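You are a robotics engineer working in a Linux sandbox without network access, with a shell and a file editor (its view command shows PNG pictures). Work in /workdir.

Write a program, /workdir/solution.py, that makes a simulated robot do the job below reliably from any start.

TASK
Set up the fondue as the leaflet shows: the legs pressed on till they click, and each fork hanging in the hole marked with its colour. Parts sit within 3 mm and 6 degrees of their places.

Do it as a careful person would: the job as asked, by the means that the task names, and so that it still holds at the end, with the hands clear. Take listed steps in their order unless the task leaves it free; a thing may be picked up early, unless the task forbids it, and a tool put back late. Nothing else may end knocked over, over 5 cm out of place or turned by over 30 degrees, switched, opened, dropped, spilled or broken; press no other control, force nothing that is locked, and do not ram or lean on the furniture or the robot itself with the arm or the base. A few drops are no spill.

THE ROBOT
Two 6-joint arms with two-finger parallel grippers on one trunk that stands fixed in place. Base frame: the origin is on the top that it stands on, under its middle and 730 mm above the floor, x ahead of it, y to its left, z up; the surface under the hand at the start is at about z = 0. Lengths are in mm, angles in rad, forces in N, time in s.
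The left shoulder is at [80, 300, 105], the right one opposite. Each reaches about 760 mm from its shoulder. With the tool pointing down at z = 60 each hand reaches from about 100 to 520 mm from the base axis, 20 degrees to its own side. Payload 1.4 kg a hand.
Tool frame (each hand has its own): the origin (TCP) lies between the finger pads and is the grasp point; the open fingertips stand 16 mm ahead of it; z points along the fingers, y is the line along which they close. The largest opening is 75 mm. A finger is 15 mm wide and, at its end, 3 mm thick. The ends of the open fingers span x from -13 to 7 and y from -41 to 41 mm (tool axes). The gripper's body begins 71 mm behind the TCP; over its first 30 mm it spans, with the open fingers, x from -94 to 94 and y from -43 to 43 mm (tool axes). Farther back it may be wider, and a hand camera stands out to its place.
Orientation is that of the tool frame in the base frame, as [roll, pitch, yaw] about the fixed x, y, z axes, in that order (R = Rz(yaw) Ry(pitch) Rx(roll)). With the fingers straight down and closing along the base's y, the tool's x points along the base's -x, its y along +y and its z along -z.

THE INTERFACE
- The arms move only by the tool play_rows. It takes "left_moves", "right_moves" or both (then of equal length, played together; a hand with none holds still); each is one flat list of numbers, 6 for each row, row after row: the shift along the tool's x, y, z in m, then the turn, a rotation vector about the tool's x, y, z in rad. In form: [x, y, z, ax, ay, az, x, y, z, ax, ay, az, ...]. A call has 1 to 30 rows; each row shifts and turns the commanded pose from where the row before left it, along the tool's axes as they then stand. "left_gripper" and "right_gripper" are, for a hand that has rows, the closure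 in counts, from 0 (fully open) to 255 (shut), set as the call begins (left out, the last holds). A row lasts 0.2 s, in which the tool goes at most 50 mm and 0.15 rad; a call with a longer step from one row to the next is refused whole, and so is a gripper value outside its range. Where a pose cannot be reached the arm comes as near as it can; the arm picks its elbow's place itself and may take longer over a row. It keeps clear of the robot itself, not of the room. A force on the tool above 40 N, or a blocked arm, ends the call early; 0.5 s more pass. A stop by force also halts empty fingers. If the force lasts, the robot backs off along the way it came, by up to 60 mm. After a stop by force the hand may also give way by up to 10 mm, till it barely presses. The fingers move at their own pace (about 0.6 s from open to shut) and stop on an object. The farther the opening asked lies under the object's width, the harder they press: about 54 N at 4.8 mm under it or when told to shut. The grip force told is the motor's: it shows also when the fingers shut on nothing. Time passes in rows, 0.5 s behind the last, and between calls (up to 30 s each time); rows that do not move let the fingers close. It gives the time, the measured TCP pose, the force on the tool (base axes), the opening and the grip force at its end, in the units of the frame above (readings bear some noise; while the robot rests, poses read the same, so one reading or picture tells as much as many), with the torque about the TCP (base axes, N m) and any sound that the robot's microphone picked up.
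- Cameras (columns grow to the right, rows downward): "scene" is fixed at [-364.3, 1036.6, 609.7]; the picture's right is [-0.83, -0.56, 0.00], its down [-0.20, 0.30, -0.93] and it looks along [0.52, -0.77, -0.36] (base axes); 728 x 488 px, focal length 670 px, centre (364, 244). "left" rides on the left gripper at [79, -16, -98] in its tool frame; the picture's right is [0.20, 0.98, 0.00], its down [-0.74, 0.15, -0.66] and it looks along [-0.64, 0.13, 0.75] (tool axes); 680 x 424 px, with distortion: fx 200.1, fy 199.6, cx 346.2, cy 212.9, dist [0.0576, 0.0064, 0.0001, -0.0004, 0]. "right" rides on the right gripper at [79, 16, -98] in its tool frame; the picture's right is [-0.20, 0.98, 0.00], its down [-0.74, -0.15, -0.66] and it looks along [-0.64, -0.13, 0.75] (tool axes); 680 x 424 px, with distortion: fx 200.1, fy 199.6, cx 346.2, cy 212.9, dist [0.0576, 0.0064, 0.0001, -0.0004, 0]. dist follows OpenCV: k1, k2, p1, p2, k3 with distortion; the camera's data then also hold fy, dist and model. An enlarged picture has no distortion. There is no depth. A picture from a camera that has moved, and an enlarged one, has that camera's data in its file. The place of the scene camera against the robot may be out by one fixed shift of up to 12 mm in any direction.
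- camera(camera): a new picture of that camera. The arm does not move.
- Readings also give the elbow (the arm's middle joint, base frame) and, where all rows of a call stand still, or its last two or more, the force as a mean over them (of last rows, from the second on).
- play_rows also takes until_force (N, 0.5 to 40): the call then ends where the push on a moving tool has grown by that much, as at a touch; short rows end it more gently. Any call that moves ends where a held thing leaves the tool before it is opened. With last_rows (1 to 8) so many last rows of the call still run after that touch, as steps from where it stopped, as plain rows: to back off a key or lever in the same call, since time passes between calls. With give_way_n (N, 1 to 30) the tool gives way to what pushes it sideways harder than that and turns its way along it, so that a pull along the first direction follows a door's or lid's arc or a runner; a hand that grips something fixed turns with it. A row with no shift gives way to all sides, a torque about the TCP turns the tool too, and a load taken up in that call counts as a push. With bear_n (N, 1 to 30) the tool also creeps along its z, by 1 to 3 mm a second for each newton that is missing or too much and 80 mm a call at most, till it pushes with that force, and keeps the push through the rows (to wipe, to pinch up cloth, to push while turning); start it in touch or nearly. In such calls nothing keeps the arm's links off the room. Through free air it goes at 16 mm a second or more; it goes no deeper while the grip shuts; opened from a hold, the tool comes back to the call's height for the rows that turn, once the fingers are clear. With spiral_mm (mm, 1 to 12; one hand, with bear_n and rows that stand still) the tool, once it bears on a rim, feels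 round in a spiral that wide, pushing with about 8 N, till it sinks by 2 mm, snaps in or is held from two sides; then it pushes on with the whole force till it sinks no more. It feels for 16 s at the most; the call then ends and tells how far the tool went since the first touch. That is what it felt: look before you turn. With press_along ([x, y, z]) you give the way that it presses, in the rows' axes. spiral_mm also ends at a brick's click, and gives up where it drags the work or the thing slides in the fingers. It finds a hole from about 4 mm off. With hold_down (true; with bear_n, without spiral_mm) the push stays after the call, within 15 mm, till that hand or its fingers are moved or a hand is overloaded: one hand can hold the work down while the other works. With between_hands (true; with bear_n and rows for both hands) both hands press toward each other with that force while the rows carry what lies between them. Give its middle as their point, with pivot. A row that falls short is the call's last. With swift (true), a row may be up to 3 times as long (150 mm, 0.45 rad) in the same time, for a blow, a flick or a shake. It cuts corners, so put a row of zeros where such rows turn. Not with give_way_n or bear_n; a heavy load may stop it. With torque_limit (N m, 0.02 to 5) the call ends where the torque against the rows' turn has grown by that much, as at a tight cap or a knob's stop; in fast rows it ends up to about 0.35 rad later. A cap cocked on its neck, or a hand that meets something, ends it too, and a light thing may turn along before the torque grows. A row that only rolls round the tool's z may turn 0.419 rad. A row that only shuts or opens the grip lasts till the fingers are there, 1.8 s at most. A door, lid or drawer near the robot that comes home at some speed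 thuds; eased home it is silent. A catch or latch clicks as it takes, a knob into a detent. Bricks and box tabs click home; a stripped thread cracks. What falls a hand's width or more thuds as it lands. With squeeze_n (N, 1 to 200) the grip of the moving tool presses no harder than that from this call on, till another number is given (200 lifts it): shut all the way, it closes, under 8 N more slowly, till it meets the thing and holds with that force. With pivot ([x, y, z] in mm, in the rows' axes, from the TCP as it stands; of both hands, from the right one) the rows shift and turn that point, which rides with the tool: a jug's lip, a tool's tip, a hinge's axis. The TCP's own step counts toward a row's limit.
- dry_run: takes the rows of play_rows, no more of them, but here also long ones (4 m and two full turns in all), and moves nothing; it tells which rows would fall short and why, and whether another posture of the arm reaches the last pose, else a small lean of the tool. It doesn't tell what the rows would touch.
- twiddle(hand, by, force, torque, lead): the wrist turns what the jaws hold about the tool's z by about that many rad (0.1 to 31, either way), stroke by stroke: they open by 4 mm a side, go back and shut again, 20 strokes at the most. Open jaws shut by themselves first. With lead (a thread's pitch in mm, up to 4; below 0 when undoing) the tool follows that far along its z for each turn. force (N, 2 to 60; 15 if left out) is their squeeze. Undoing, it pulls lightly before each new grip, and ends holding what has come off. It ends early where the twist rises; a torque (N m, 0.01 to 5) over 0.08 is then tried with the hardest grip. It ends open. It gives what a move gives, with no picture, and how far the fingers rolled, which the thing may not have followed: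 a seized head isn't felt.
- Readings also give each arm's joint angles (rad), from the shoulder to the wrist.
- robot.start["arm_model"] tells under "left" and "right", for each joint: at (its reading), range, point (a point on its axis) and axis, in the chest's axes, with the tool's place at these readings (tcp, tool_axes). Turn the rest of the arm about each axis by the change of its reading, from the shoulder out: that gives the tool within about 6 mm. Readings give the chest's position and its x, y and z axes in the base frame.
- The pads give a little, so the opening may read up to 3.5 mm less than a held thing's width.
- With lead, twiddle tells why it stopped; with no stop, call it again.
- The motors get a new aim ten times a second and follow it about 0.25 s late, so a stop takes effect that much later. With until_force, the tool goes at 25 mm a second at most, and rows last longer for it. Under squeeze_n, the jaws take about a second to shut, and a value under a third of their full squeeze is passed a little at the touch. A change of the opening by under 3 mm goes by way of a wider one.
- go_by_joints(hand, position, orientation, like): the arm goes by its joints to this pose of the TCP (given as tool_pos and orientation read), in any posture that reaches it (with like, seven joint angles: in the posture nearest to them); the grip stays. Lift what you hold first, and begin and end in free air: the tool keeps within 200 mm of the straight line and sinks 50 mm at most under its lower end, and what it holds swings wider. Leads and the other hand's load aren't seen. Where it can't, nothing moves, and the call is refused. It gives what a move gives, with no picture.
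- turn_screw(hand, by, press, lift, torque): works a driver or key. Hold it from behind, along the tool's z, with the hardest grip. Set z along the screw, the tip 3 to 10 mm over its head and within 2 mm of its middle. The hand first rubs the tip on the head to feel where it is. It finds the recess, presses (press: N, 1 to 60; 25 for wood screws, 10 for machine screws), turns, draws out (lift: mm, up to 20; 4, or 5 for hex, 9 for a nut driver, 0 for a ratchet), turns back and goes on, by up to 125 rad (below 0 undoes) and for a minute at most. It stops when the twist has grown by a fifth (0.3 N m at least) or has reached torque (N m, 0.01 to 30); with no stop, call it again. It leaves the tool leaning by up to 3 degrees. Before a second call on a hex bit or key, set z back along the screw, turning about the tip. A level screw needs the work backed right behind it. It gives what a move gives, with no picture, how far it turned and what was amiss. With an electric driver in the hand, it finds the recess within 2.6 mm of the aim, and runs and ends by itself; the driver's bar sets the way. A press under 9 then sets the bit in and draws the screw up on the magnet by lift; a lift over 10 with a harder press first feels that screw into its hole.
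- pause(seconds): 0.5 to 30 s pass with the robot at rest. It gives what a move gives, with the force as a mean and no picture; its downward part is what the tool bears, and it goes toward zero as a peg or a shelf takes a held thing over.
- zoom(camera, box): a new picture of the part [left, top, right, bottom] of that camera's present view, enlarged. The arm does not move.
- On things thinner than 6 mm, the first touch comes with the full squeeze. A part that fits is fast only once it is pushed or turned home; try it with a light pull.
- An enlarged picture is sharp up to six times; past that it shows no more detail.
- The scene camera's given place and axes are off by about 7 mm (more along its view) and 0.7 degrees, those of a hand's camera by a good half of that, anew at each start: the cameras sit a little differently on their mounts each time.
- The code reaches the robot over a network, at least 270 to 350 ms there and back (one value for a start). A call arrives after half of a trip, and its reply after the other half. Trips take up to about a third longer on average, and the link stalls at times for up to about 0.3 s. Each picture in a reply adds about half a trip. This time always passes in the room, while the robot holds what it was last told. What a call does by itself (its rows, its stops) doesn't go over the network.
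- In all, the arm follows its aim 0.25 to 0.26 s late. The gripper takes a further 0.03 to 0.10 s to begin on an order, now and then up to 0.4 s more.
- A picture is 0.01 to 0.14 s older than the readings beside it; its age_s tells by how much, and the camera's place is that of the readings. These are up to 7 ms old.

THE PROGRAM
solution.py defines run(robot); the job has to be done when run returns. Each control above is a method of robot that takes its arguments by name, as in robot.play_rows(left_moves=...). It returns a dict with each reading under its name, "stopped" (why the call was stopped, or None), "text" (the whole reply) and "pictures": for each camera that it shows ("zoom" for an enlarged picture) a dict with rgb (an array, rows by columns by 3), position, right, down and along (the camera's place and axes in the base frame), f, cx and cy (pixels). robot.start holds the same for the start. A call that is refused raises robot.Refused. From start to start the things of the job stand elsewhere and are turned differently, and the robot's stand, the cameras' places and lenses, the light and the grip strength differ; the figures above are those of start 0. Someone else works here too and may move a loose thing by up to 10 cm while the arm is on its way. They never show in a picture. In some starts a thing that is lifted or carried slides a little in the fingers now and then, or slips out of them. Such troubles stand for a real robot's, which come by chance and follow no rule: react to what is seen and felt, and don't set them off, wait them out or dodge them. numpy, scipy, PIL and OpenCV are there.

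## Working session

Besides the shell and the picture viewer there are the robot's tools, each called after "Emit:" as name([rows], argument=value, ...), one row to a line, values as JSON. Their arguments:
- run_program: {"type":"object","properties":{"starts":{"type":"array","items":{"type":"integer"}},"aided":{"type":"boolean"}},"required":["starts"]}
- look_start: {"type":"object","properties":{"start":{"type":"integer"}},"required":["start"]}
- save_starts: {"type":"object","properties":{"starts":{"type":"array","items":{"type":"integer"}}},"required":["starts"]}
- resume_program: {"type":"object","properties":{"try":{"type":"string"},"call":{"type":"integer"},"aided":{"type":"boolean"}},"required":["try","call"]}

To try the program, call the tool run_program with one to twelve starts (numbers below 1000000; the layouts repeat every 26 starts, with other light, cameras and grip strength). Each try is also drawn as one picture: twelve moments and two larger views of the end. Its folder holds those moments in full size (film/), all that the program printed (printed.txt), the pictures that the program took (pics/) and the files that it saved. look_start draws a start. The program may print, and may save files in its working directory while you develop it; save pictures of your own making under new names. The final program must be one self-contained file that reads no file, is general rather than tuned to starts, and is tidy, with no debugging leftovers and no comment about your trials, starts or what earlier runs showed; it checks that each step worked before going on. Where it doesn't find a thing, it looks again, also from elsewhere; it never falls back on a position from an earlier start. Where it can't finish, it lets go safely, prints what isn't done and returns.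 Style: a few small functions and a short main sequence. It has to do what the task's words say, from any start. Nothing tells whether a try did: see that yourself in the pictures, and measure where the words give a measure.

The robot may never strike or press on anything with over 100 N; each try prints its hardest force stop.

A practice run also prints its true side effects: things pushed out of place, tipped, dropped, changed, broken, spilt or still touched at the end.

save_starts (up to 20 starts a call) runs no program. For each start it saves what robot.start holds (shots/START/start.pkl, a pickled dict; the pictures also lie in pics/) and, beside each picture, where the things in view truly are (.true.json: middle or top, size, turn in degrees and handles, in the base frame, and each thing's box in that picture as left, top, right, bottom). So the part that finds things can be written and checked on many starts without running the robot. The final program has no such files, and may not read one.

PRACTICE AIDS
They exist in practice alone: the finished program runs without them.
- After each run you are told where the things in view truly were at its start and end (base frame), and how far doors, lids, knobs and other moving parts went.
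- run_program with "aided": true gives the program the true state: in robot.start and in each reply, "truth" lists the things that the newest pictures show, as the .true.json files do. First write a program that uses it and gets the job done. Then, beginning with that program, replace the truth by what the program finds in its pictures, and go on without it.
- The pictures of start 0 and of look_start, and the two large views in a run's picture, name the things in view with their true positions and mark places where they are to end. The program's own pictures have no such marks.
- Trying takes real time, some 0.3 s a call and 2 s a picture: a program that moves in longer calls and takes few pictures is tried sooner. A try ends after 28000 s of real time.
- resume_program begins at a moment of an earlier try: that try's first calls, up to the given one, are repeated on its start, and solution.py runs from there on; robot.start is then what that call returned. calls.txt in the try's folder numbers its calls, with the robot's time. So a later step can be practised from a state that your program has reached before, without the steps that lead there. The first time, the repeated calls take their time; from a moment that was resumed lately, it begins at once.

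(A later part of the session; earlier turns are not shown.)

View /workdir/dev/v.png

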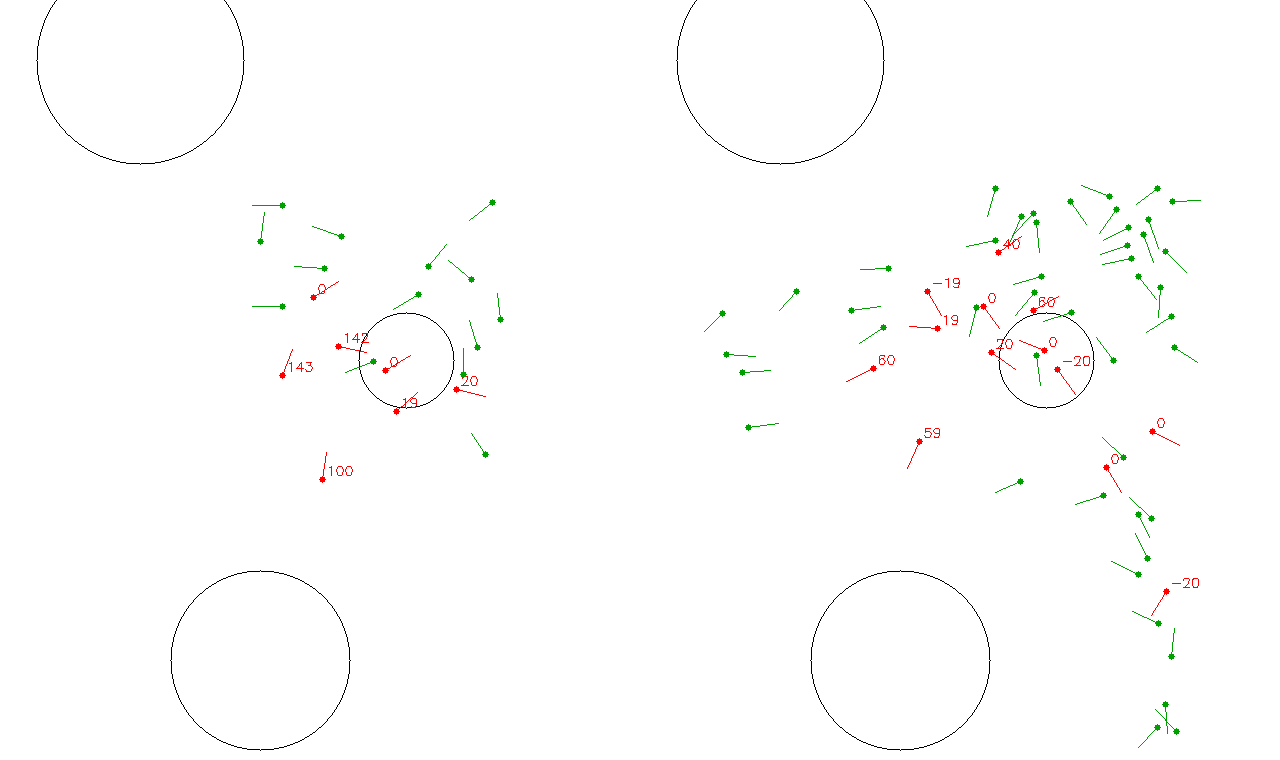

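```bash
cd /workdir; ls; ls dev dev/src runs; wc -l dev/src/*; cat dev/src/1_geom.py dev/src/2_parts.py
```

```text
dev
pics
runs
shots
solution.py
start0
dev:
__pycache__
all3.sh
build.py
c1.py
common.py
d23.pkl
d5.pkl
debug.py
dry.pkl
ed.py
f1.py
fm.py
g1.py
g10.py
g2.py
g3.py
g4.py
g5.py
g6.py
g7.py
g8.py
g9.py
k1.py
k2.py
kin.py
layouts.txt
m0.png
m12.png
m18.png
m24.png
m6.png
mont.py
mot.py
rec.py
src
survey.pkl
t0.py
t1.py
t2.py
t3.py
t4.py
v.png
v1.png
vis0.py

dev/src:
1_geom.py
2_parts.py
3_vision.py
4_arm.py
5_task.py
6_main.py

runs:
002_start1
004_start11
005_start5
006_start25
007_start23
008_start11
009_start11
010_start26
010_start27
010_start28
010_start29
010_start30
010_start31
010_start32
010_start33
010_start34
010_start35
010_start36
010_start37
011_start40
011_start41
011_start49
011_start51
012_start4
013_start4
014_start4
  155 dev/src/1_geom.py
  111 dev/src/2_parts.py
  198 dev/src/3_vision.py
  184 dev/src/4_arm.py
  135 dev/src/5_task.py
  171 dev/src/6_main.py
  954 total
"""Sets up the fondue: cup, tea light, four legs, ring, pot and four forks, in the leaflet's order.

The hand cameras find each part by its colours and then fit its outline. One Kalman filter holds
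the places of all parts and the errors of both arms, so every picture also calibrates the arm.
Lengths are in mm, angles in rad; a pose is a 4 x 4 matrix, and most functions take stacks of them.
"""
from collections import namedtuple

import cv2
import numpy as np
from scipy.linalg import block_diag
from scipy.ndimage import gaussian_filter1d
from scipy.spatial.transform import Rotation

inv, norm, PI = np.linalg.inv, np.linalg.norm, np.pi
RANDOM = np.random.default_rng(0)


class Trouble(Exception):
    """A step did not work."""


# ---------------------------------------------------------------- geometry

def shift(x=0, y=0, z=0):
    offset = np.stack(np.broadcast_arrays(x, y, z), -1)
    pose = np.tile(np.eye(4), offset.shape[:-1] + (1, 1))
    pose[..., :3, 3] = offset
    return pose


def spin(axis, angle):
    i, j = {'x': (1, 2), 'y': (2, 0), 'z': (0, 1)}[axis]
    pose = np.tile(np.eye(4), np.shape(angle) + (1, 1))
    pose[..., i, i] = pose[..., j, j] = np.cos(angle)
    pose[..., j, i], pose[..., i, j] = np.sin(angle), -np.sin(angle)
    return pose


def as_pose(step):
    """The pose for a step of six numbers: a shift and a rotation vector."""
    step = np.array(step, float)
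    pose = shift(step[..., 0], step[..., 1], step[..., 2])
    turn = Rotation.from_rotvec(step[..., 3:].reshape(-1, 3)).as_matrix()
    pose[..., :3, :3] = turn.reshape(step.shape[:-1] + (3, 3))
    return pose


def as_step(pose):
    turn = Rotation.from_matrix(pose[..., :3, :3].reshape(-1, 3, 3).copy()).as_rotvec()
    return np.concatenate([pose[..., :3, 3], turn.reshape(pose.shape[:-2] + (3,))], -1)


def apply(pose, points):
    return points @ np.swapaxes(pose[..., :3, :3], -1, -2) + pose[..., None, :3, 3]


def heading(pose):
    return np.arctan2(pose[..., 1, 0], pose[..., 0, 0])


def circle(radius, z, count=12, start=0.0):
    angle = start + np.arange(count) * 2 * PI / count
    return np.c_[radius * np.cos(angle), radius * np.sin(angle), np.full(count, z)]


class Belief:
    """A Kalman filter. What it is asked or told is a pose, given as a function of its state."""

    def __init__(self):
        self.x, self.cov = np.zeros(0), np.zeros((0, 0))

    def add(self, sigma):
        self.x = np.r_[self.x, np.zeros(len(sigma))]
        self.cov = block_diag(self.cov, np.diag(np.square(sigma)))
        return np.arange(len(self.x) - len(sigma), len(self.x))

    def loosen(self, span, sigma, keep=1.0):
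        scale = np.ones(len(self.x))
        scale[span] = keep
        self.x, self.cov = self.x * scale, self.cov * np.outer(scale, scale)
        self.cov[span, span] += np.square(sigma)

    def predict(self, function):
        """Gives the pose, its slope against the state and its covariance."""
        poses = function(self.x + 1e-5 * np.eye(len(self.x) + 1, len(self.x), -1))
        slope = as_step(inv(poses[0]) @ poses[1:]).T / 1e-5
        return poses[0], slope, slope @ self.cov @ slope.T

    def update(self, slope, before, step, after):
        """Takes in that a predicted pose was found a step off, its covariance going from before to after."""
        gain = self.cov @ slope.T @ inv(before)
        self.x = self.x + gain @ step
        self.cov = self.cov - gain @ (before - after) @ gain.T
        self.cov = (self.cov + self.cov.T) / 2

    def insist(self, function, sigma):
        """Takes in that the pose is the identity, to within sigma."""
        pose, slope, cov = self.predict(function)
        self.update(slope, cov + np.diag(np.square(sigma)), as_step(inv(pose)), 0)

    def redefine(self, span, function):
        """Lets the span stand for the error of this pose from now on."""
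        pose, slope, _ = self.predict(function)
        change = np.eye(len(self.x))
        change[span] = slope
        self.x[span], self.cov = 0, change @ self.cov @ change.T
        return pose


# ---------------------------------------------------------------- the robot's build

SIGN = {'left': -1, 'right': 1}
MOUNT = {'left': as_pose([78.7, -16.3, -98, -.5997, -.4877, 1.3039]),
         'right': as_pose([78.7, 16.3, -98, -.5152, -.6324, 1.6901])}
LINKS = [(shift(20), 'y'), (shift(z=264), 'y'), (shift(-60, 0, 245), 'y'), (shift(z=74), 'x'), (shift(), 'z')]
FLANGE = shift(44, 0, 166.3)
LOW = np.array([-2.58, -1.536, .035, -1.536, -1.536, -2.059])
HIGH = np.array([2.58, 2.059, 3.054, 1.536, 1.536, 2.059])
FRICTION = np.array([.005, .010, .011, .007, .007, .006])    # how far each joint trails its aim
STIFFNESS = np.array([80, 80, 80, 10, 10, 10]) * 1e3         # N mm per rad


def frames(side, q):
    """The poses of the six links and of the tool at these joint angles."""
    out = [shift(60, -300 * SIGN[side], 105) @ spin('z', q[..., 0])]
    for i, (offset, axis) in enumerate(LINKS, 1):
        out.append(out[-1] @ offset @ spin(axis, q[..., i]))
    return out + [out[-1] @ FLANGE]


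def joints(side, tool):
    """The joint angles for a pose of the tool; nan where it is too far."""
    x, y, z = np.moveaxis((tool @ inv(FLANGE))[..., :3, 3] - [60, -300 * SIGN[side], 105], -1, 0)
    yaw = np.arctan2(y, x)
    rest = spin('z', -yaw) @ tool
    pitch = np.arctan2(rest[..., 0, 2], rest[..., 2, 2]) % (2 * PI)
    out, up = np.hypot(x, y) - 20 - 74 * np.sin(pitch), z - 74 * np.cos(pitch)
    upper, fore = 264, np.hypot(60, 245)
    cosine = (out ** 2 + up ** 2 - upper ** 2 - fore ** 2) / (2 * upper * fore)
    bend = np.arccos(np.where(abs(cosine) < .985, cosine, np.nan))
    shoulder = np.arctan2(out, up) - np.arctan2(fore * np.sin(bend), upper + fore * cosine)
    elbow = bend + np.arctan2(60, 245)
    return np.stack([yaw, shoulder, elbow, pitch - shoulder - elbow, np.arcsin(np.clip(-rest[..., 1, 2], -1, 1)),
                     np.arctan2(rest[..., 1, 0], rest[..., 1, 1])], -1)


def finger_edges(opening, side):
    """The outer front edge and the inner back edge of a finger, from the tip on, in the tool's frame."""
    along = np.array([0, 10, 20, 32, 48, 62])
    front = np.c_[np.full(6, 7), side * (opening / 2 + np.array([1.1, 3.4, 4.9, 7.8, 14.6, 20.3])), 16 - along]
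    back = np.c_[[-.4, -12.5, -21.7, -31.4, -44.5, -75], side * (opening / 2 + .04 * along - .56), 16 - along]
    return front, back


# ---------------------------------------------------------------- the kit

Block = namedtuple('Block', 'pose half radius bore')
Kind = namedtuple('Kind', 'blocks outlines spots turns')


def block(radius, foot, top, half=(0, 0), bore=-1e3, at=shift()):
    """An upright cylinder or tube, or with half a box with corners of that radius."""
    return Block(at @ shift(z=(foot + top) / 2), (*half, (top - foot) / 2), radius, bore)


def lathe(*profile, at=shift()):
    """Points on a turned shape, from its radii and heights."""
    return apply(at, np.vstack([circle(radius, z, 72) for radius, z in profile]))


def column(radius, foot, top, count=1):
    return np.vstack([circle(radius, z, count) for z in np.linspace(foot, top, 5)])


COLOURS = ['yellow', 'green', 'blue', 'red']                 # round the ring, from its far side
PINS = [shift(*p) for p in circle(67.2, 0, 4, PI / 4)]
HOLES = dict(zip(COLOURS, (shift(*p) for p in circle(80, 0, 4))))
PEGS = [shift(x, 0, 12) for x in (-69, -23, 23, 69)]
HANDLE = shift(z=55) @ spin('y', PI / 2)
SHEET = spin('y', .49)
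PRINTS = np.array([[0, 210 - u, 297 - v] for u, v in
                   [(57, 78), (160, 88), (262, 92), (365, 97), (50, 172), (148, 172), (252, 174), (90, 245)]])

# blocks: the room it takes. outlines: convex shapes, each with the tone in which it stands out.
# spots: where it shows a colour (weight above 0) or does not. turns: the headings that look different.
BOARD = Kind([block(100, 0, 16, bore=25)] + [block(4, 16, 28, at=pin) for pin in PINS],
             [('warm', lathe((100, 1), (100, 13), (99, 15), (97, 16)))]
             + [('cool', lathe((3.8, 16), (3.8, 26.4), (2.65, 28), at=pin)) for pin in PINS],
             [('brown', .6, circle(42, 16)), ('brown', .9, circle(88, 16, 24)), ('brown', -1, circle(116, 8, 24))]
             + [('brown', -.2, apply(pin, column(1.5, 17, 27, 3))) for pin in PINS], np.radians(np.arange(-45, 45, 3)))
RING = Kind([block(96, 0, 7, bore=48)],
            [('any', lathe((96, 0), (96, 7)))] + [(c, lathe((13.9, 7), at=HOLES[c])) for c in COLOURS],
            [(c, .4, apply(HOLES[c], circle(9, 7, 6))) for c in COLOURS], np.radians(np.arange(-180, 180, 5)))
CUP = Kind([block(24, 0, 19, bore=20)], [('gilt', lathe((24, 0), (24, 19)))],
           [('gold', 1, circle(15, 14)), ('gold', -1, circle(38, 10))], [0])
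LIGHT = Kind([block(19, 0, 16)], [('pale', lathe((19, 15)))],
             [('white', 1, circle(11, 15)), ('white', -1.5, circle(30, 12))], [0])
LEG = Kind([block(7.5, 0, 70), block(3.6, 70, 81)], [('dim', lathe((7.5, 0), (7.5, 70)))],
           [('black', 1.2, column(0, 15, 62)), ('black', -1.2, column(17, 15, 62, 6))], [0])
PEG_BOARD = Kind([block(0, 0, 20, (95, 22))], [('dim', lathe((7.5, 8), (7.5, 70), at=peg)) for peg in PEGS],
                 [(name, weight / 6, apply(peg, points)) for peg in PEGS for name, weight, points in LEG.spots]
                 + [('tan', .6, np.array([[x, y, 20] for x in (-88, -46, 0, 46, 88) for y in (-12, 12)])),
                    ('tan', -.4, np.array([[x, y, 10] for x in (-112, -46, 46, 112) for y in (-38, 38)]))],
                 np.radians(np.arange(-90, 90, 4)))
POT = Kind([block(58.5, 12, 70, bore=55), block(47.3, 0, 12), block(9, 58, 141, at=HANDLE)],
           [('warm', lathe((58.5, 14), (58.5, 70))), ('warm', lathe((9, 66), (9, 140.5), at=HANDLE))],
           [('brown', .8, circle(57, 45)), ('brown', -.4, circle(30, 70, 6)), ('brown', -.6, circle(95, 45)[1:]),
            ('brown', .6, apply(HANDLE, column(0, 80, 132))),
            ('brown', -.6, apply(HANDLE @ spin('z', PI / 2), column(22, 100, 132, 2)))],
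           np.radians(np.arange(-180, 180, 5)))
FORK = {c: Kind([block(7, 71, 147), block(3.5, 0, 71)], [(c, lathe((7, 71), (7, 143), (5.5, 146), (3, 147)))],
                [(c, 1.2, column(0, 80, 140)), (c, -1.2, column(17, 80, 140, 6))], [0]) for c in COLOURS}
HOLDER = Kind([block(0, 0, 86, (98, 15)), block(0, 0, 10, (98, 30))], [], [], [])
REST = Kind([block(0, -14, 0, (6, 51))] + [block(0, -14, 0, (90, 6), at=shift(y=y)) for y in (-45, 45)], [], [], [])
LEAFLET = Kind([block(1, 0, 297, (30, 210), at=SHEET @ shift(30))], [],
               [('tan', 1.2, apply(SHEET, PRINTS)), ('tan', -.6, apply(SHEET, PRINTS + [0, 52, 0])),
                ('tan', -.6, apply(SHEET, PRINTS - [0, 52, 0]))], np.radians(np.arange(-40, 41, 2)))


def gaps(points, blocks):
    """How far each point lies outside each block; the blocks make the last axis."""
    pose, half, radius, bore = (np.array(field, np.float32) for field in zip(*blocks))
    back = inv(pose)
    flat = np.reshape(points, (-1, 3)).astype(np.float32)
    x, y, z = (abs(flat @ back[:, i, :3].T + back[:, i, 3]) - half[:, i] for i in range(3))
    out = np.sqrt(np.maximum(x, 0) ** 2 + np.maximum(y, 0) ** 2) + np.minimum(np.maximum(x, y), 0)
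    out = np.maximum(out - radius, bore - out)
    gap = np.sqrt(np.maximum(out, 0) ** 2 + np.maximum(z, 0) ** 2) + np.minimum(np.maximum(out, z), 0)
    return gap.reshape(np.shape(points)[:-1] + (-1,))


def flat(slide, turn=0.001):
    """The uncertainty of a thing that stands level."""
    return [slide, slide, .1, .001, .001, turn]


class Thing:
    """A part with its uncertain pose, on the table or carried by a hand or by another part."""

    def __init__(self, belief, name, kind, height=0):
        self.belief, self.name, self.kind, self.height = belief, name, kind, height
        self.span = belief.add(np.ones(6))
        self.carrier = self.base = None

    def pose(self, x=None):
        x = self.belief.x if x is None else x
        own = self.base @ as_pose(x[..., self.span])
        return self.carrier.pose(x) @ own if self.carrier else own

    def put(self, pose, sigma, carrier=None):
        self.base, self.carrier = pose, carrier
        self.belief.loosen(self.span, sigma, keep=0)

    def loosen(self, sigma):
        self.belief.loosen(self.span, sigma)

    def hand_to(self, carrier):
        relative = (lambda x: inv(carrier.pose(x)) @ self.pose(x)) if carrier else self.pose
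        self.base, self.carrier = self.belief.redefine(self.span, relative), carrier

    def blocks(self):
        pose = self.pose()
        return [b._replace(pose=pose @ b.pose) for b in self.kind.blocks]
```

```bash
cd /workdir; cat dev/src/3_vision.py dev/src/4_arm.py
```

```text
# ---------------------------------------------------------------- seeing

HUES = {'brown': (19, 8, .3), 'gold': (37, 11, .62), 'tan': (22, 22, .25), 'yellow': (51, 10, .3),
        'green': (133, 25, .25), 'blue': (224, 20, .3), 'red': (-4, 12, .3)}    # hue, its spread, least saturation
TONES = {'warm': (1, -.5, -.5), 'cool': (-1, .5, .5), 'gilt': (0, 1, -1), 'pale': (.1, .1, .1),
         'dim': (-.1, -.1, -.1), 'yellow': (.3, .7, -1), 'green': (-.7, 1, -.3), 'blue': (-.7, -.3, 1),
         'red': (.7, -1, .3)}                                # weights of red, green and blue
CELL = 4
TABLE = np.stack(np.meshgrid(np.arange(-80, 600, CELL), np.arange(-960, 720, CELL), 0, indexing='ij'), -1)[:, :, 0]


def ramp(value, width):
    return np.clip(.5 + value / width, 0, 1)


class Picture:
    """A picture of a hand camera, with the state of the arm at which it was taken."""

    def __init__(self, arm, shot):
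        self.arm, self.q, self.opening = arm, arm.q, arm.opening
        self.rgb = shot['rgb'].astype(np.float32) / arm.white
        self.focal, self.centre = shot['f'], np.float32([shot['cx'], shot['cy']]) - .5
        self.size = np.array(self.rgb.shape[1::-1])
        self.maps = {}
        self.free = np.pad(np.ones(self.size[::-1] - 6, np.float32), 3)
        palm = np.array([[x, y, z] for x in (-95, 7) for y in (-62, 62) for z in (-55, -110)])
        hand = [np.vstack(finger_edges(self.opening, side)) for side in (-1, 1)] + [palm]
        for points in hand:
            hull = cv2.convexHull(self.project(apply(inv(arm.mount()), points)).astype(np.int32))
            cv2.fillConvexPoly(self.free, hull, 0)
            cv2.polylines(self.free, [hull], True, 0, int(4 + self.focal / 80))

    def pose(self, x=None):
        return self.arm.pose(x, self.q) @ self.arm.mount(x)

    def project(self, points):
        return points[..., :2] / np.maximum(points[..., 2:], 1) * self.focal + self.centre

    def read(self, image, pixels):
        return cv2.remap(image, np.float32(pixels), None, cv2.INTER_LINEAR, borderMode=cv2.BORDER_REPLICATE)

    def colour(self, name):
        """How well each pixel has that colour, from 0 to 1."""
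        if name not in self.maps:
            hue, saturation, value = cv2.split(cv2.cvtColor(cv2.GaussianBlur(self.rgb, (0, 0), .7), cv2.COLOR_RGB2HSV))
            if name in HUES:
                middle, spread, least = HUES[name]
                match = ramp(spread - abs((hue - middle + 180) % 360 - 180), 4) * ramp(saturation - least, .2)
                match *= ramp(value - 35, 20)
            else:
                ground = cv2.medianBlur(np.clip(value, 1, 255).astype(np.uint8), 91)
                match = ramp(.5 - value / ground, .3) if name == 'black' else ramp(value / ground - 1.3, .3)
                match *= ramp(.4 * value + 10 - saturation * value * 1.5, 20)
            self.maps[name] = match * self.free
        return self.maps[name]

    def matches(self, spots, stances):
        """For each stance, how well the colours fit a thing at each place of the table; about 1 at best."""
        view, planes, rim = inv(self.pose()), {}, 60
        rows, columns = TABLE.shape[:2]
        wide = np.moveaxis(np.mgrid[-rim:rows + rim, -rim:columns + rim], 0, -1) * CELL + TABLE[0, 0, :2]
        wide = (wide @ view[:3, :2].T + view[:3, 3]).astype(np.float32)
        for stance in stances:
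            match = np.zeros((rows, columns), np.float32)
            for name, weight, points in spots:
                for x, y, z in np.round(apply(stance, points) / CELL).astype(int) + [rim, rim, 0]:
                    if (name, z) not in planes:
                        pixels = self.project(wide + np.float32(view[:3, 2] * z * CELL))
                        planes[name, z] = self.read(self.colour(name), pixels)
                    match += weight / len(points) * planes[name, z][x:x + rows, y:y + columns]
            yield match


def scan(pictures, spots, stances, allowed):
    """Yields the poses on the table at which the pictures show these colours, the best first."""
    votes = np.zeros((len(stances),) + allowed.shape, np.float32)
    for picture in pictures:
        for vote, match in zip(votes, picture.matches(spots, stances)):
            vote += np.clip(match - .15, 0, None) ** 2
    best = votes.max(0) * allowed
    while best.max() > .2:
        row, column = np.unravel_index(best.argmax(), best.shape)
        DEBUG('candidate', TABLE[row, column], round(float(best.max()), 2))  #DEV
        yield shift(*TABLE[row, column]) @ stances[votes[:, row, column].argmax()]
        best[norm(TABLE - TABLE[row, column], axis=-1) < 25] = 0


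Edge = namedtuple('Edge', 'points normals tones line')


def trace(picture, view, corners, tone, count):
    """Evenly spaced points on a line of corners, with its normals in the picture and its tone."""
    pixels = picture.project(apply(view, corners))
    sides = np.diff(pixels, axis=0)
    length = np.r_[0, np.cumsum(norm(sides, axis=1))]
    count = int(np.clip(length[-1] / 3, 6, count))
    at = (np.arange(count) + .5) / count * length[-1]
    sides = sides[np.clip(np.searchsorted(length, at) - 1, 0, None)]
    return Edge(np.stack([np.interp(at, length, c) for c in corners.T], -1),
                sides[:, ::-1] * [1, -1] / (norm(sides, axis=1, keepdims=True) + 1e-9),
                np.tile(TONES.get(tone, (0, 0, 0)), (count, 1)), np.zeros(count, int))


def join(lines):
    return Edge(*map(np.concatenate, zip(*(edge._replace(line=edge.line + i) for i, edge in enumerate(lines)))))


def outline(picture, view, kind, screens):
    """The points of a thing's outlines that neither the hand nor one of the blocks hides."""
    lines = []
    for tone, points in kind.outlines:
        pixels = picture.project(apply(view, points)).astype(np.float32)
        hull = cv2.convexHull(pixels, returnPoints=False).ravel()
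        lines.append(trace(picture, view, points[np.r_[hull, hull[0]]], tone, 40 + np.ptp(points, axis=0).max()))
    edge = join(lines)
    seen = apply(view, edge.points)
    keep = (picture.read(picture.free, picture.project(seen[None]))[0] > .5) & (seen[:, 2] > 20)
    if screens and keep.any():
        rays = seen[keep] * np.clip(1 - np.geomspace(1, 300, 50)[:, None, None] / norm(seen[keep], axis=1)[:, None], 0, 1)
        keep[keep] = gaps(apply(picture.pose(), rays), screens).min((0, 2)) > .3
    return Edge(*(field[keep] for field in edge))


def contrast(inner, outer, tones):
    """How much more of its tone an edge has inside than outside; with no tone, any difference counts."""
    change = (inner - outer) / (inner + outer + 30) * 2
    return np.where(tones.any(-1), (change * tones).sum(-1), abs(change).sum(-1) * .1)


def roam(picture, view, edge, cov):
    """Searches the likely steps from a predicted view for the one that lays the outline on edges."""
    root, steps = np.linalg.cholesky(cov), np.zeros((1, 6))
    few = Edge(*(field[::len(field) // 100 + 1] for field in edge))
    trials = picture.project(apply(view @ as_pose(RANDOM.normal(size=(50, 6)) @ root.T), few.points))
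    blur, spread = np.median(trials.std(0)), 1.3
    while blur * spread > 1.5:
        width = np.clip(blur * spread / 4, 1.5, 5 * picture.focal / norm(view[:3, 3]))
        soft = cv2.GaussianBlur(picture.rgb, (0, 0), width / 2)
        steps = np.vstack([steps, np.resize(steps, (1000, 6)) + RANDOM.normal(0, spread, (1000, 6))])
        pixels = picture.project(apply(view @ as_pose(steps @ root.T), few.points))
        inner, outer = (picture.read(soft, pixels + way * width * few.normals) for way in (-1, 1))
        score = (np.tanh(contrast(inner, outer, few.tones) / .2) * picture.read(picture.free, pixels)).mean(1)
        steps = steps[np.argsort(.003 * (steps ** 2).sum(1) - score)[:15]]
        spread *= .5
    return root @ steps[0]


def nearest_edges(picture, pixels, edge, reach):
    """How far along its normal each point is from an edge of its tone, and whether there is one."""
    along = np.arange(-reach - 4, reach + 4.1, .5)
    lines = pixels[:, None] + edge.normals[:, None] * along[:, None]
    aside = edge.normals[:, None, ::-1] * [1, -1]
    strip = np.mean([picture.read(picture.rgb, lines + k * aside) for k in (-1, 0, 1)], 0)
    strip = gaussian_filter1d(strip, 1.2, axis=1)
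    inner, outer, along = strip[:, :-6], strip[:, 6:], along[3:-3]
    strength = contrast(inner, outer, edge.tones[:, None])
    best = (strength * np.exp(-.5 * (along / reach) ** 2)).argmax(1)
    weight = (norm(inner - outer, axis=2) * np.maximum(strength, 0)) ** 2 * (abs(along - along[best, None]) < 2.1)
    offset = (weight * along).sum(1) / (weight.sum(1) + 1e-9)
    return offset, (strength[np.arange(len(best)), best] > .04) & (abs(offset) < reach + 1)


def fit(belief, picture, function, edges_at, least=.5):
    """Fits an outline to the picture and, if enough of it lies on edges, tells the belief."""
    view, slope, cov = belief.predict(function)
    cov = cov + np.diag(np.square([.1, .1, .1, .001, .001, .001]))
    edge = edges_at(view)
    if len(edge.points) < 12:
        return None
    scale = picture.focal / np.median(apply(view, edge.points)[:, 2])
    noise = np.hypot(.4, .15 * scale)
    step = np.r_[roam(picture, view, edge, cov), 0]          # the last number: how much too wide the outline looks
    prior = inv(block_diag(cov, (.7 * noise) ** 2))
    for reach in (6, 4, 3, 3):
        edge = edges_at(view @ as_pose(step[:6]))
        if len(edge.points) < 12:
            return None
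        pixels = picture.project(apply(view @ as_pose(step[:6] + 1e-5 * np.eye(7, 6, -1)), edge.points))
        pull = np.c_[((pixels[1:] - pixels[0]) * edge.normals).sum(-1).T / 1e-5, np.ones(len(edge.points))]
        offset, found = nearest_edges(picture, pixels[0], edge, reach * noise)
        wanted = offset + pull[:, :6] @ step[:6]
        for _ in range(4):
            miss = (wanted - pull @ step) / noise
            weight = found / (1 + (2 * miss / reach) ** 2) ** 2
            share = np.bincount(edge.line, weight)[edge.line] / np.bincount(edge.line)[edge.line]
            weight *= (share > .25 * (reach < 4)) / noise ** 2 / max(2, len(found) / 40)
            after = inv(prior + pull.T * weight @ pull)
            step = after @ (pull.T * weight @ wanted)
    support, surprise = np.mean(found & (abs(miss) < 2.5)), step @ prior @ step
    good = bool(support > least and surprise < 30)
    REPORT(picture, view, step, edge, offset, found & (abs(miss) < 2.5), support, surprise, good, scale)  #DEV
    if good:
        belief.update(slope, cov, step[:6], after[:6, :6])
    return good


def REPORT(*a): pass  #DEV
def DEBUG(*a): pass  #DEV
# ---------------------------------------------------------------- moving

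SLACK = np.array([.002, .002, .002, .003, .003, .003])       # errors of the joints that change as they move
HOME = np.array([0, -.5, 1.75, 1.5, 0, 0])
ARM_BALLS = {0: [(0, 0, -70, 42), (20, 0, 0, 50)],           # link: x, y, z and radius of the balls that cover it
             1: [(0, 0, 70, 36), (0, 0, 130, 36), (0, 0, 200, 36), (0, 0, 264, 50)],
             2: [(-55, 0, 50, 45), (-60, 0, 120, 30), (-60, 0, 180, 30), (-60, 0, 245, 42)],
             3: [(-55, 0, 74, 38), (0, 0, 74, 34)],
             6: [(-44, 0, -125, 32), (-44, 0, -90, 32), (10, 0, -110, 16), (45, 0, -110, 16)]
             + [(x, y, -72, 18) for x in (-78, -44, -10) for y in (-28, 28)]}
POST = [block(52, 0, 45), block(42, 45, 110)] + [block(32, z, z + 50, at=shift(23 - .354 * z))
                                                 for z in range(110, 560, 50)]


class Arm:
    """One arm: its readings, its errors as far as they are known, and its moves."""

    def __init__(self, robot, belief, side):
        self.robot, self.belief, self.side = robot, belief, side
        self.offsets, self.slack = belief.add([.03] * 6), belief.add(SLACK)
        self.stand = belief.add([8, 8, 8, .015, .025, .01])
        self.camera = belief.add([3, 3.5, 5, .006, .006, .006])
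        self.white, self.bias, self.held, self.text = np.ones(3, np.float32), np.zeros(6), None, ''
        self.take(robot.start)
        self.aim, self.seen = frames(side, self.q)[-1], self.q

    def take(self, reply):
        tool = shift(*reply[self.side + '_tool_pos'])
        tool[:3, :3] = Rotation.from_euler('xyz', reply[self.side + '_orientation']).as_matrix()
        self.q, self.opening = joints(self.side, tool), reply[self.side + '_opening']
        self.text += reply.get('text', '')
        self.force = np.array(reply[self.side + '_ft_force'])  #DEV

    def mount(self, x=None):
        return MOUNT[self.side] @ as_pose((self.belief.x if x is None else x)[..., self.camera])

    def links(self, x=None, q=None):
        x, q = self.belief.x if x is None else x, self.q if q is None else q
        stand = as_pose(x[..., self.stand])
        return [stand @ link for link in frames(self.side, q + x[..., self.offsets] + x[..., self.slack])]

    def pose(self, x=None, q=None):
        """Where the tool truly is."""
        return self.links(x, q)[-1]

    def solve(self, tool):
        """The joint readings at which the tool truly has this pose."""
        x = self.belief.x
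        return joints(self.side, inv(as_pose(x[self.stand])) @ tool) - x[self.offsets] - x[self.slack]

    def relax(self, q):
        """Lets the belief forget the joints' slack, as far as they have moved since the last picture."""
        keep, self.seen = np.exp(-norm(q - self.seen) / .3), q
        self.belief.loosen(self.slack, SLACK * np.sqrt(1 - keep ** 2), keep)

    def balls(self, q, extra=()):
        """Middles and radii of balls that cover the arm, and of further ones given in the tool's frame."""
        links = self.links(q=q)
        groups = [(i, np.reshape(balls, (-1, 4))) for i, balls in [*ARM_BALLS.items(), (6, extra)]]
        return (np.concatenate([apply(links[i], balls[:, :3]) for i, balls in groups], -2),
                np.concatenate([balls[:, 3] for _, balls in groups]))

    def rows(self, path, pace):
        """The rows that lead the aim through these joint angles, and the aim after each."""
        rows, aims, start = [], [self.aim], joints(self.side, self.aim)
        for q in np.array(path) + self.bias:
            tools = frames(self.side, np.linspace(start, q, 21))[-1]
            steps = as_step(inv(tools[:-1]) @ tools[1:]) * 20
            count = int(max(norm(steps[:, :3], axis=1).max(), norm(steps[:, 3:], axis=1).max() * 250) / pace) + 1
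            for tool in frames(self.side, np.linspace(start, q, count + 1)[1:])[-1]:
                rows.append(np.round(as_step(inv(aims[-1]) @ tool) / [1e3, 1e3, 1e3, 1, 1, 1], 4))
                aims.append(aims[-1] @ as_pose(rows[-1] * [1e3, 1e3, 1e3, 1, 1, 1]))
            start = q
        return rows, aims[1:]

    def play(self, path, pace=30, **options):
        if not np.isfinite(path).all():
            raise Trouble('a pose is out of reach')
        rows, aims = self.rows(path, pace)
        for i in range(0, len(rows), 30):
            reply = self.robot.play_rows(**{self.side + '_moves': np.ravel(rows[i:i + 30]).tolist()}, **options)
            self.take(reply)
            self.aim = aims[i:i + 30][-1]
            if reply['stopped']:
                self.aim = frames(self.side, self.q + self.bias)[-1]
                raise Trouble(reply['stopped'])

    def grip(self, opening):
        here = joints(self.side, self.aim) - self.bias
        self.play([here] * 3, **{self.side + '_gripper': int(round(255 * (1 - opening / 75)))})

    def shiver(self, path):
        """Follows the path with a small, dying tremor, which frees the joints of their friction."""
        path = np.concatenate([path, [path[-1]] * 8])
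        size = np.r_[np.full(len(path) - 9, 1.6), np.linspace(1.8, .6, 8), 0] * (-1) ** np.arange(len(path))
        self.play(path + size[:, None] * FRICTION * [1, 1, -1, -1, -1, 1] * 1.2)

    def settle(self, tool, within=.8):
        """Brings the tool to this pose, learning on the way how far its load pulls it off the aim."""
        q = self.solve(tool)
        for _ in range(4):
            self.shiver([q])
            miss = as_step(inv(tool) @ self.pose())
            DEBUG('  settle', miss[:3], np.degrees(miss[3:]), 'bias', self.bias * 1e3, 'F', self.force)  #DEV
            error = q - self.q
            self.bias = self.bias + error - np.clip(.75 * error, -.002, .002)
            if norm(miss * [1, 1, .4, 60, 60, 60]) < within:
                return

    def glide(self, tool, pace=6):
        """Moves the tool in a straight line."""
        start = self.pose()
        step = as_step(inv(start) @ tool)
        path = self.solve(start @ as_pose(np.linspace(0, step, int(norm(step[:3]) / pace) + 3)))
        self.play(path[1:] + FRICTION * np.clip(np.diff(path, axis=0) / .001, -1, 1))

    def picture(self, points=None):
        """An enlarged picture of the part of the view that holds these points."""
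        lens = self.robot.start['pictures'][self.side]
        size = np.array(lens['rgb'].shape[1::-1])
        middle, half = size / 2, size / 2
        if points is not None:
            seen = apply(inv(self.pose() @ self.mount()), points)
            rays = np.clip(seen[:, :2] / np.maximum(seen[:, 2:], 10), -2, 2)
            pixels = rays * (1 + .06 * (rays ** 2).sum(1, keepdims=True)) * lens['f'] + [lens['cx'], lens['cy']]
            low, high = np.clip(pixels.min(0), 0, size), np.clip(pixels.max(0), 0, size)
            half = size / 2 * np.clip(((high - low) / size).max(), .2, 1)
            middle = np.clip((low + high) / 2, half, size - half)
        box = [int(v) for v in np.r_[middle - half, middle + half]]
        return Picture(self, self.robot.zoom(camera=self.side, box=box)['pictures']['zoom'])


def hand_balls(opening, kind=None, pose=None):
    """Balls that cover the fingers and a thing of that kind held at that pose in the tool's frame."""
    balls = [np.c_[front + share * (back - front), np.linspace(-1, 8, 6)]
             for front, back in (finger_edges(opening, side) for side in (-1, 1)) for share in (0, .33, .67, 1)]
    for b in kind.blocks if kind else []:
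        for z in np.linspace(-b.half[2], b.half[2], 2 + int(b.half[2] / 10)):
            points = apply(pose @ b.pose, circle(b.radius, z, 3 + int(b.radius / 5)))
            balls.append(np.c_[points, np.zeros(len(points))])
    return np.vstack(balls)


def clearance(arm, q, extra, blocks):
    """How far the arm stays from the blocks, the table and itself; below 0 where it cannot have the posture."""
    room = np.full(q.shape[:-1], -50.0)
    valid = ((q > LOW) & (q < HIGH)).all(-1)
    found = []
    for some in np.array_split(q[valid], valid.sum() // 40 + 1) if valid.any() else []:
        middles, radii = arm.balls(some, extra)
        outside = np.minimum(gaps(middles[:, 2:], blocks).min(-1), middles[:, 2:, 2]) - radii[2:]
        apart = norm(middles[:, 10:, None] - middles[:, None, :5], axis=-1) - radii[10:, None] - radii[:5]
        found += list(np.minimum(outside.min(1), apart.min((1, 2)) - 10))
    room[valid] = found
    return room


def route(arm, goal, extra, blocks):
    """Joint angles of a short way to the goal that keeps well clear of everything."""
    start = np.clip(arm.q, LOW + .002, HIGH - .002)
    ends = clearance(arm, np.array([start, goal]), extra, blocks)

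    def crowding(ways, count):
        q = np.moveaxis(np.linspace(ways[:, :-1], ways[:, 1:], count, False), 0, 2).reshape(len(ways), -1, 6)
        wanted = np.minimum(ends[0] + 80 * norm(q - start, axis=-1), ends[1] + 80 * norm(q - goal, axis=-1))
        return np.maximum(np.minimum(wanted, 28) - clearance(arm, q, extra, blocks), 0)

    ways = np.linspace(start, goal, 4)[None]
    for attempt in range(16):
        lack = crowding(ways[:1], 40).max()
        if lack < 3 + attempt:
            DEBUG('  route', attempt, 'ends', ends, 'lack %.1f' % lack)  #DEV
            return ways[0, 1:]
        trials = np.resize(ways, (40, 4, 6))
        vias = trials[:, 1:3]
        vias += RANDOM.random((40, 1, 1)) ** (1 + attempt) * (HOME - vias) * [0, 1, 1, 1, 0, 0]
        vias += RANDOM.normal(size=vias.shape) * RANDOM.uniform(.02, .25, (40, 1, 1))
        ways = np.concatenate([ways, np.clip(trials, LOW + .002, HIGH - .002)])
        lack = crowding(ways, 10)
        length = norm(np.diff(ways, axis=1), axis=-1).sum(1)
        ways = ways[np.argsort(lack.max(1) + 3 * lack.mean(1) + 2 * length)[:4]]
    raise Trouble('there is no clear way')
```

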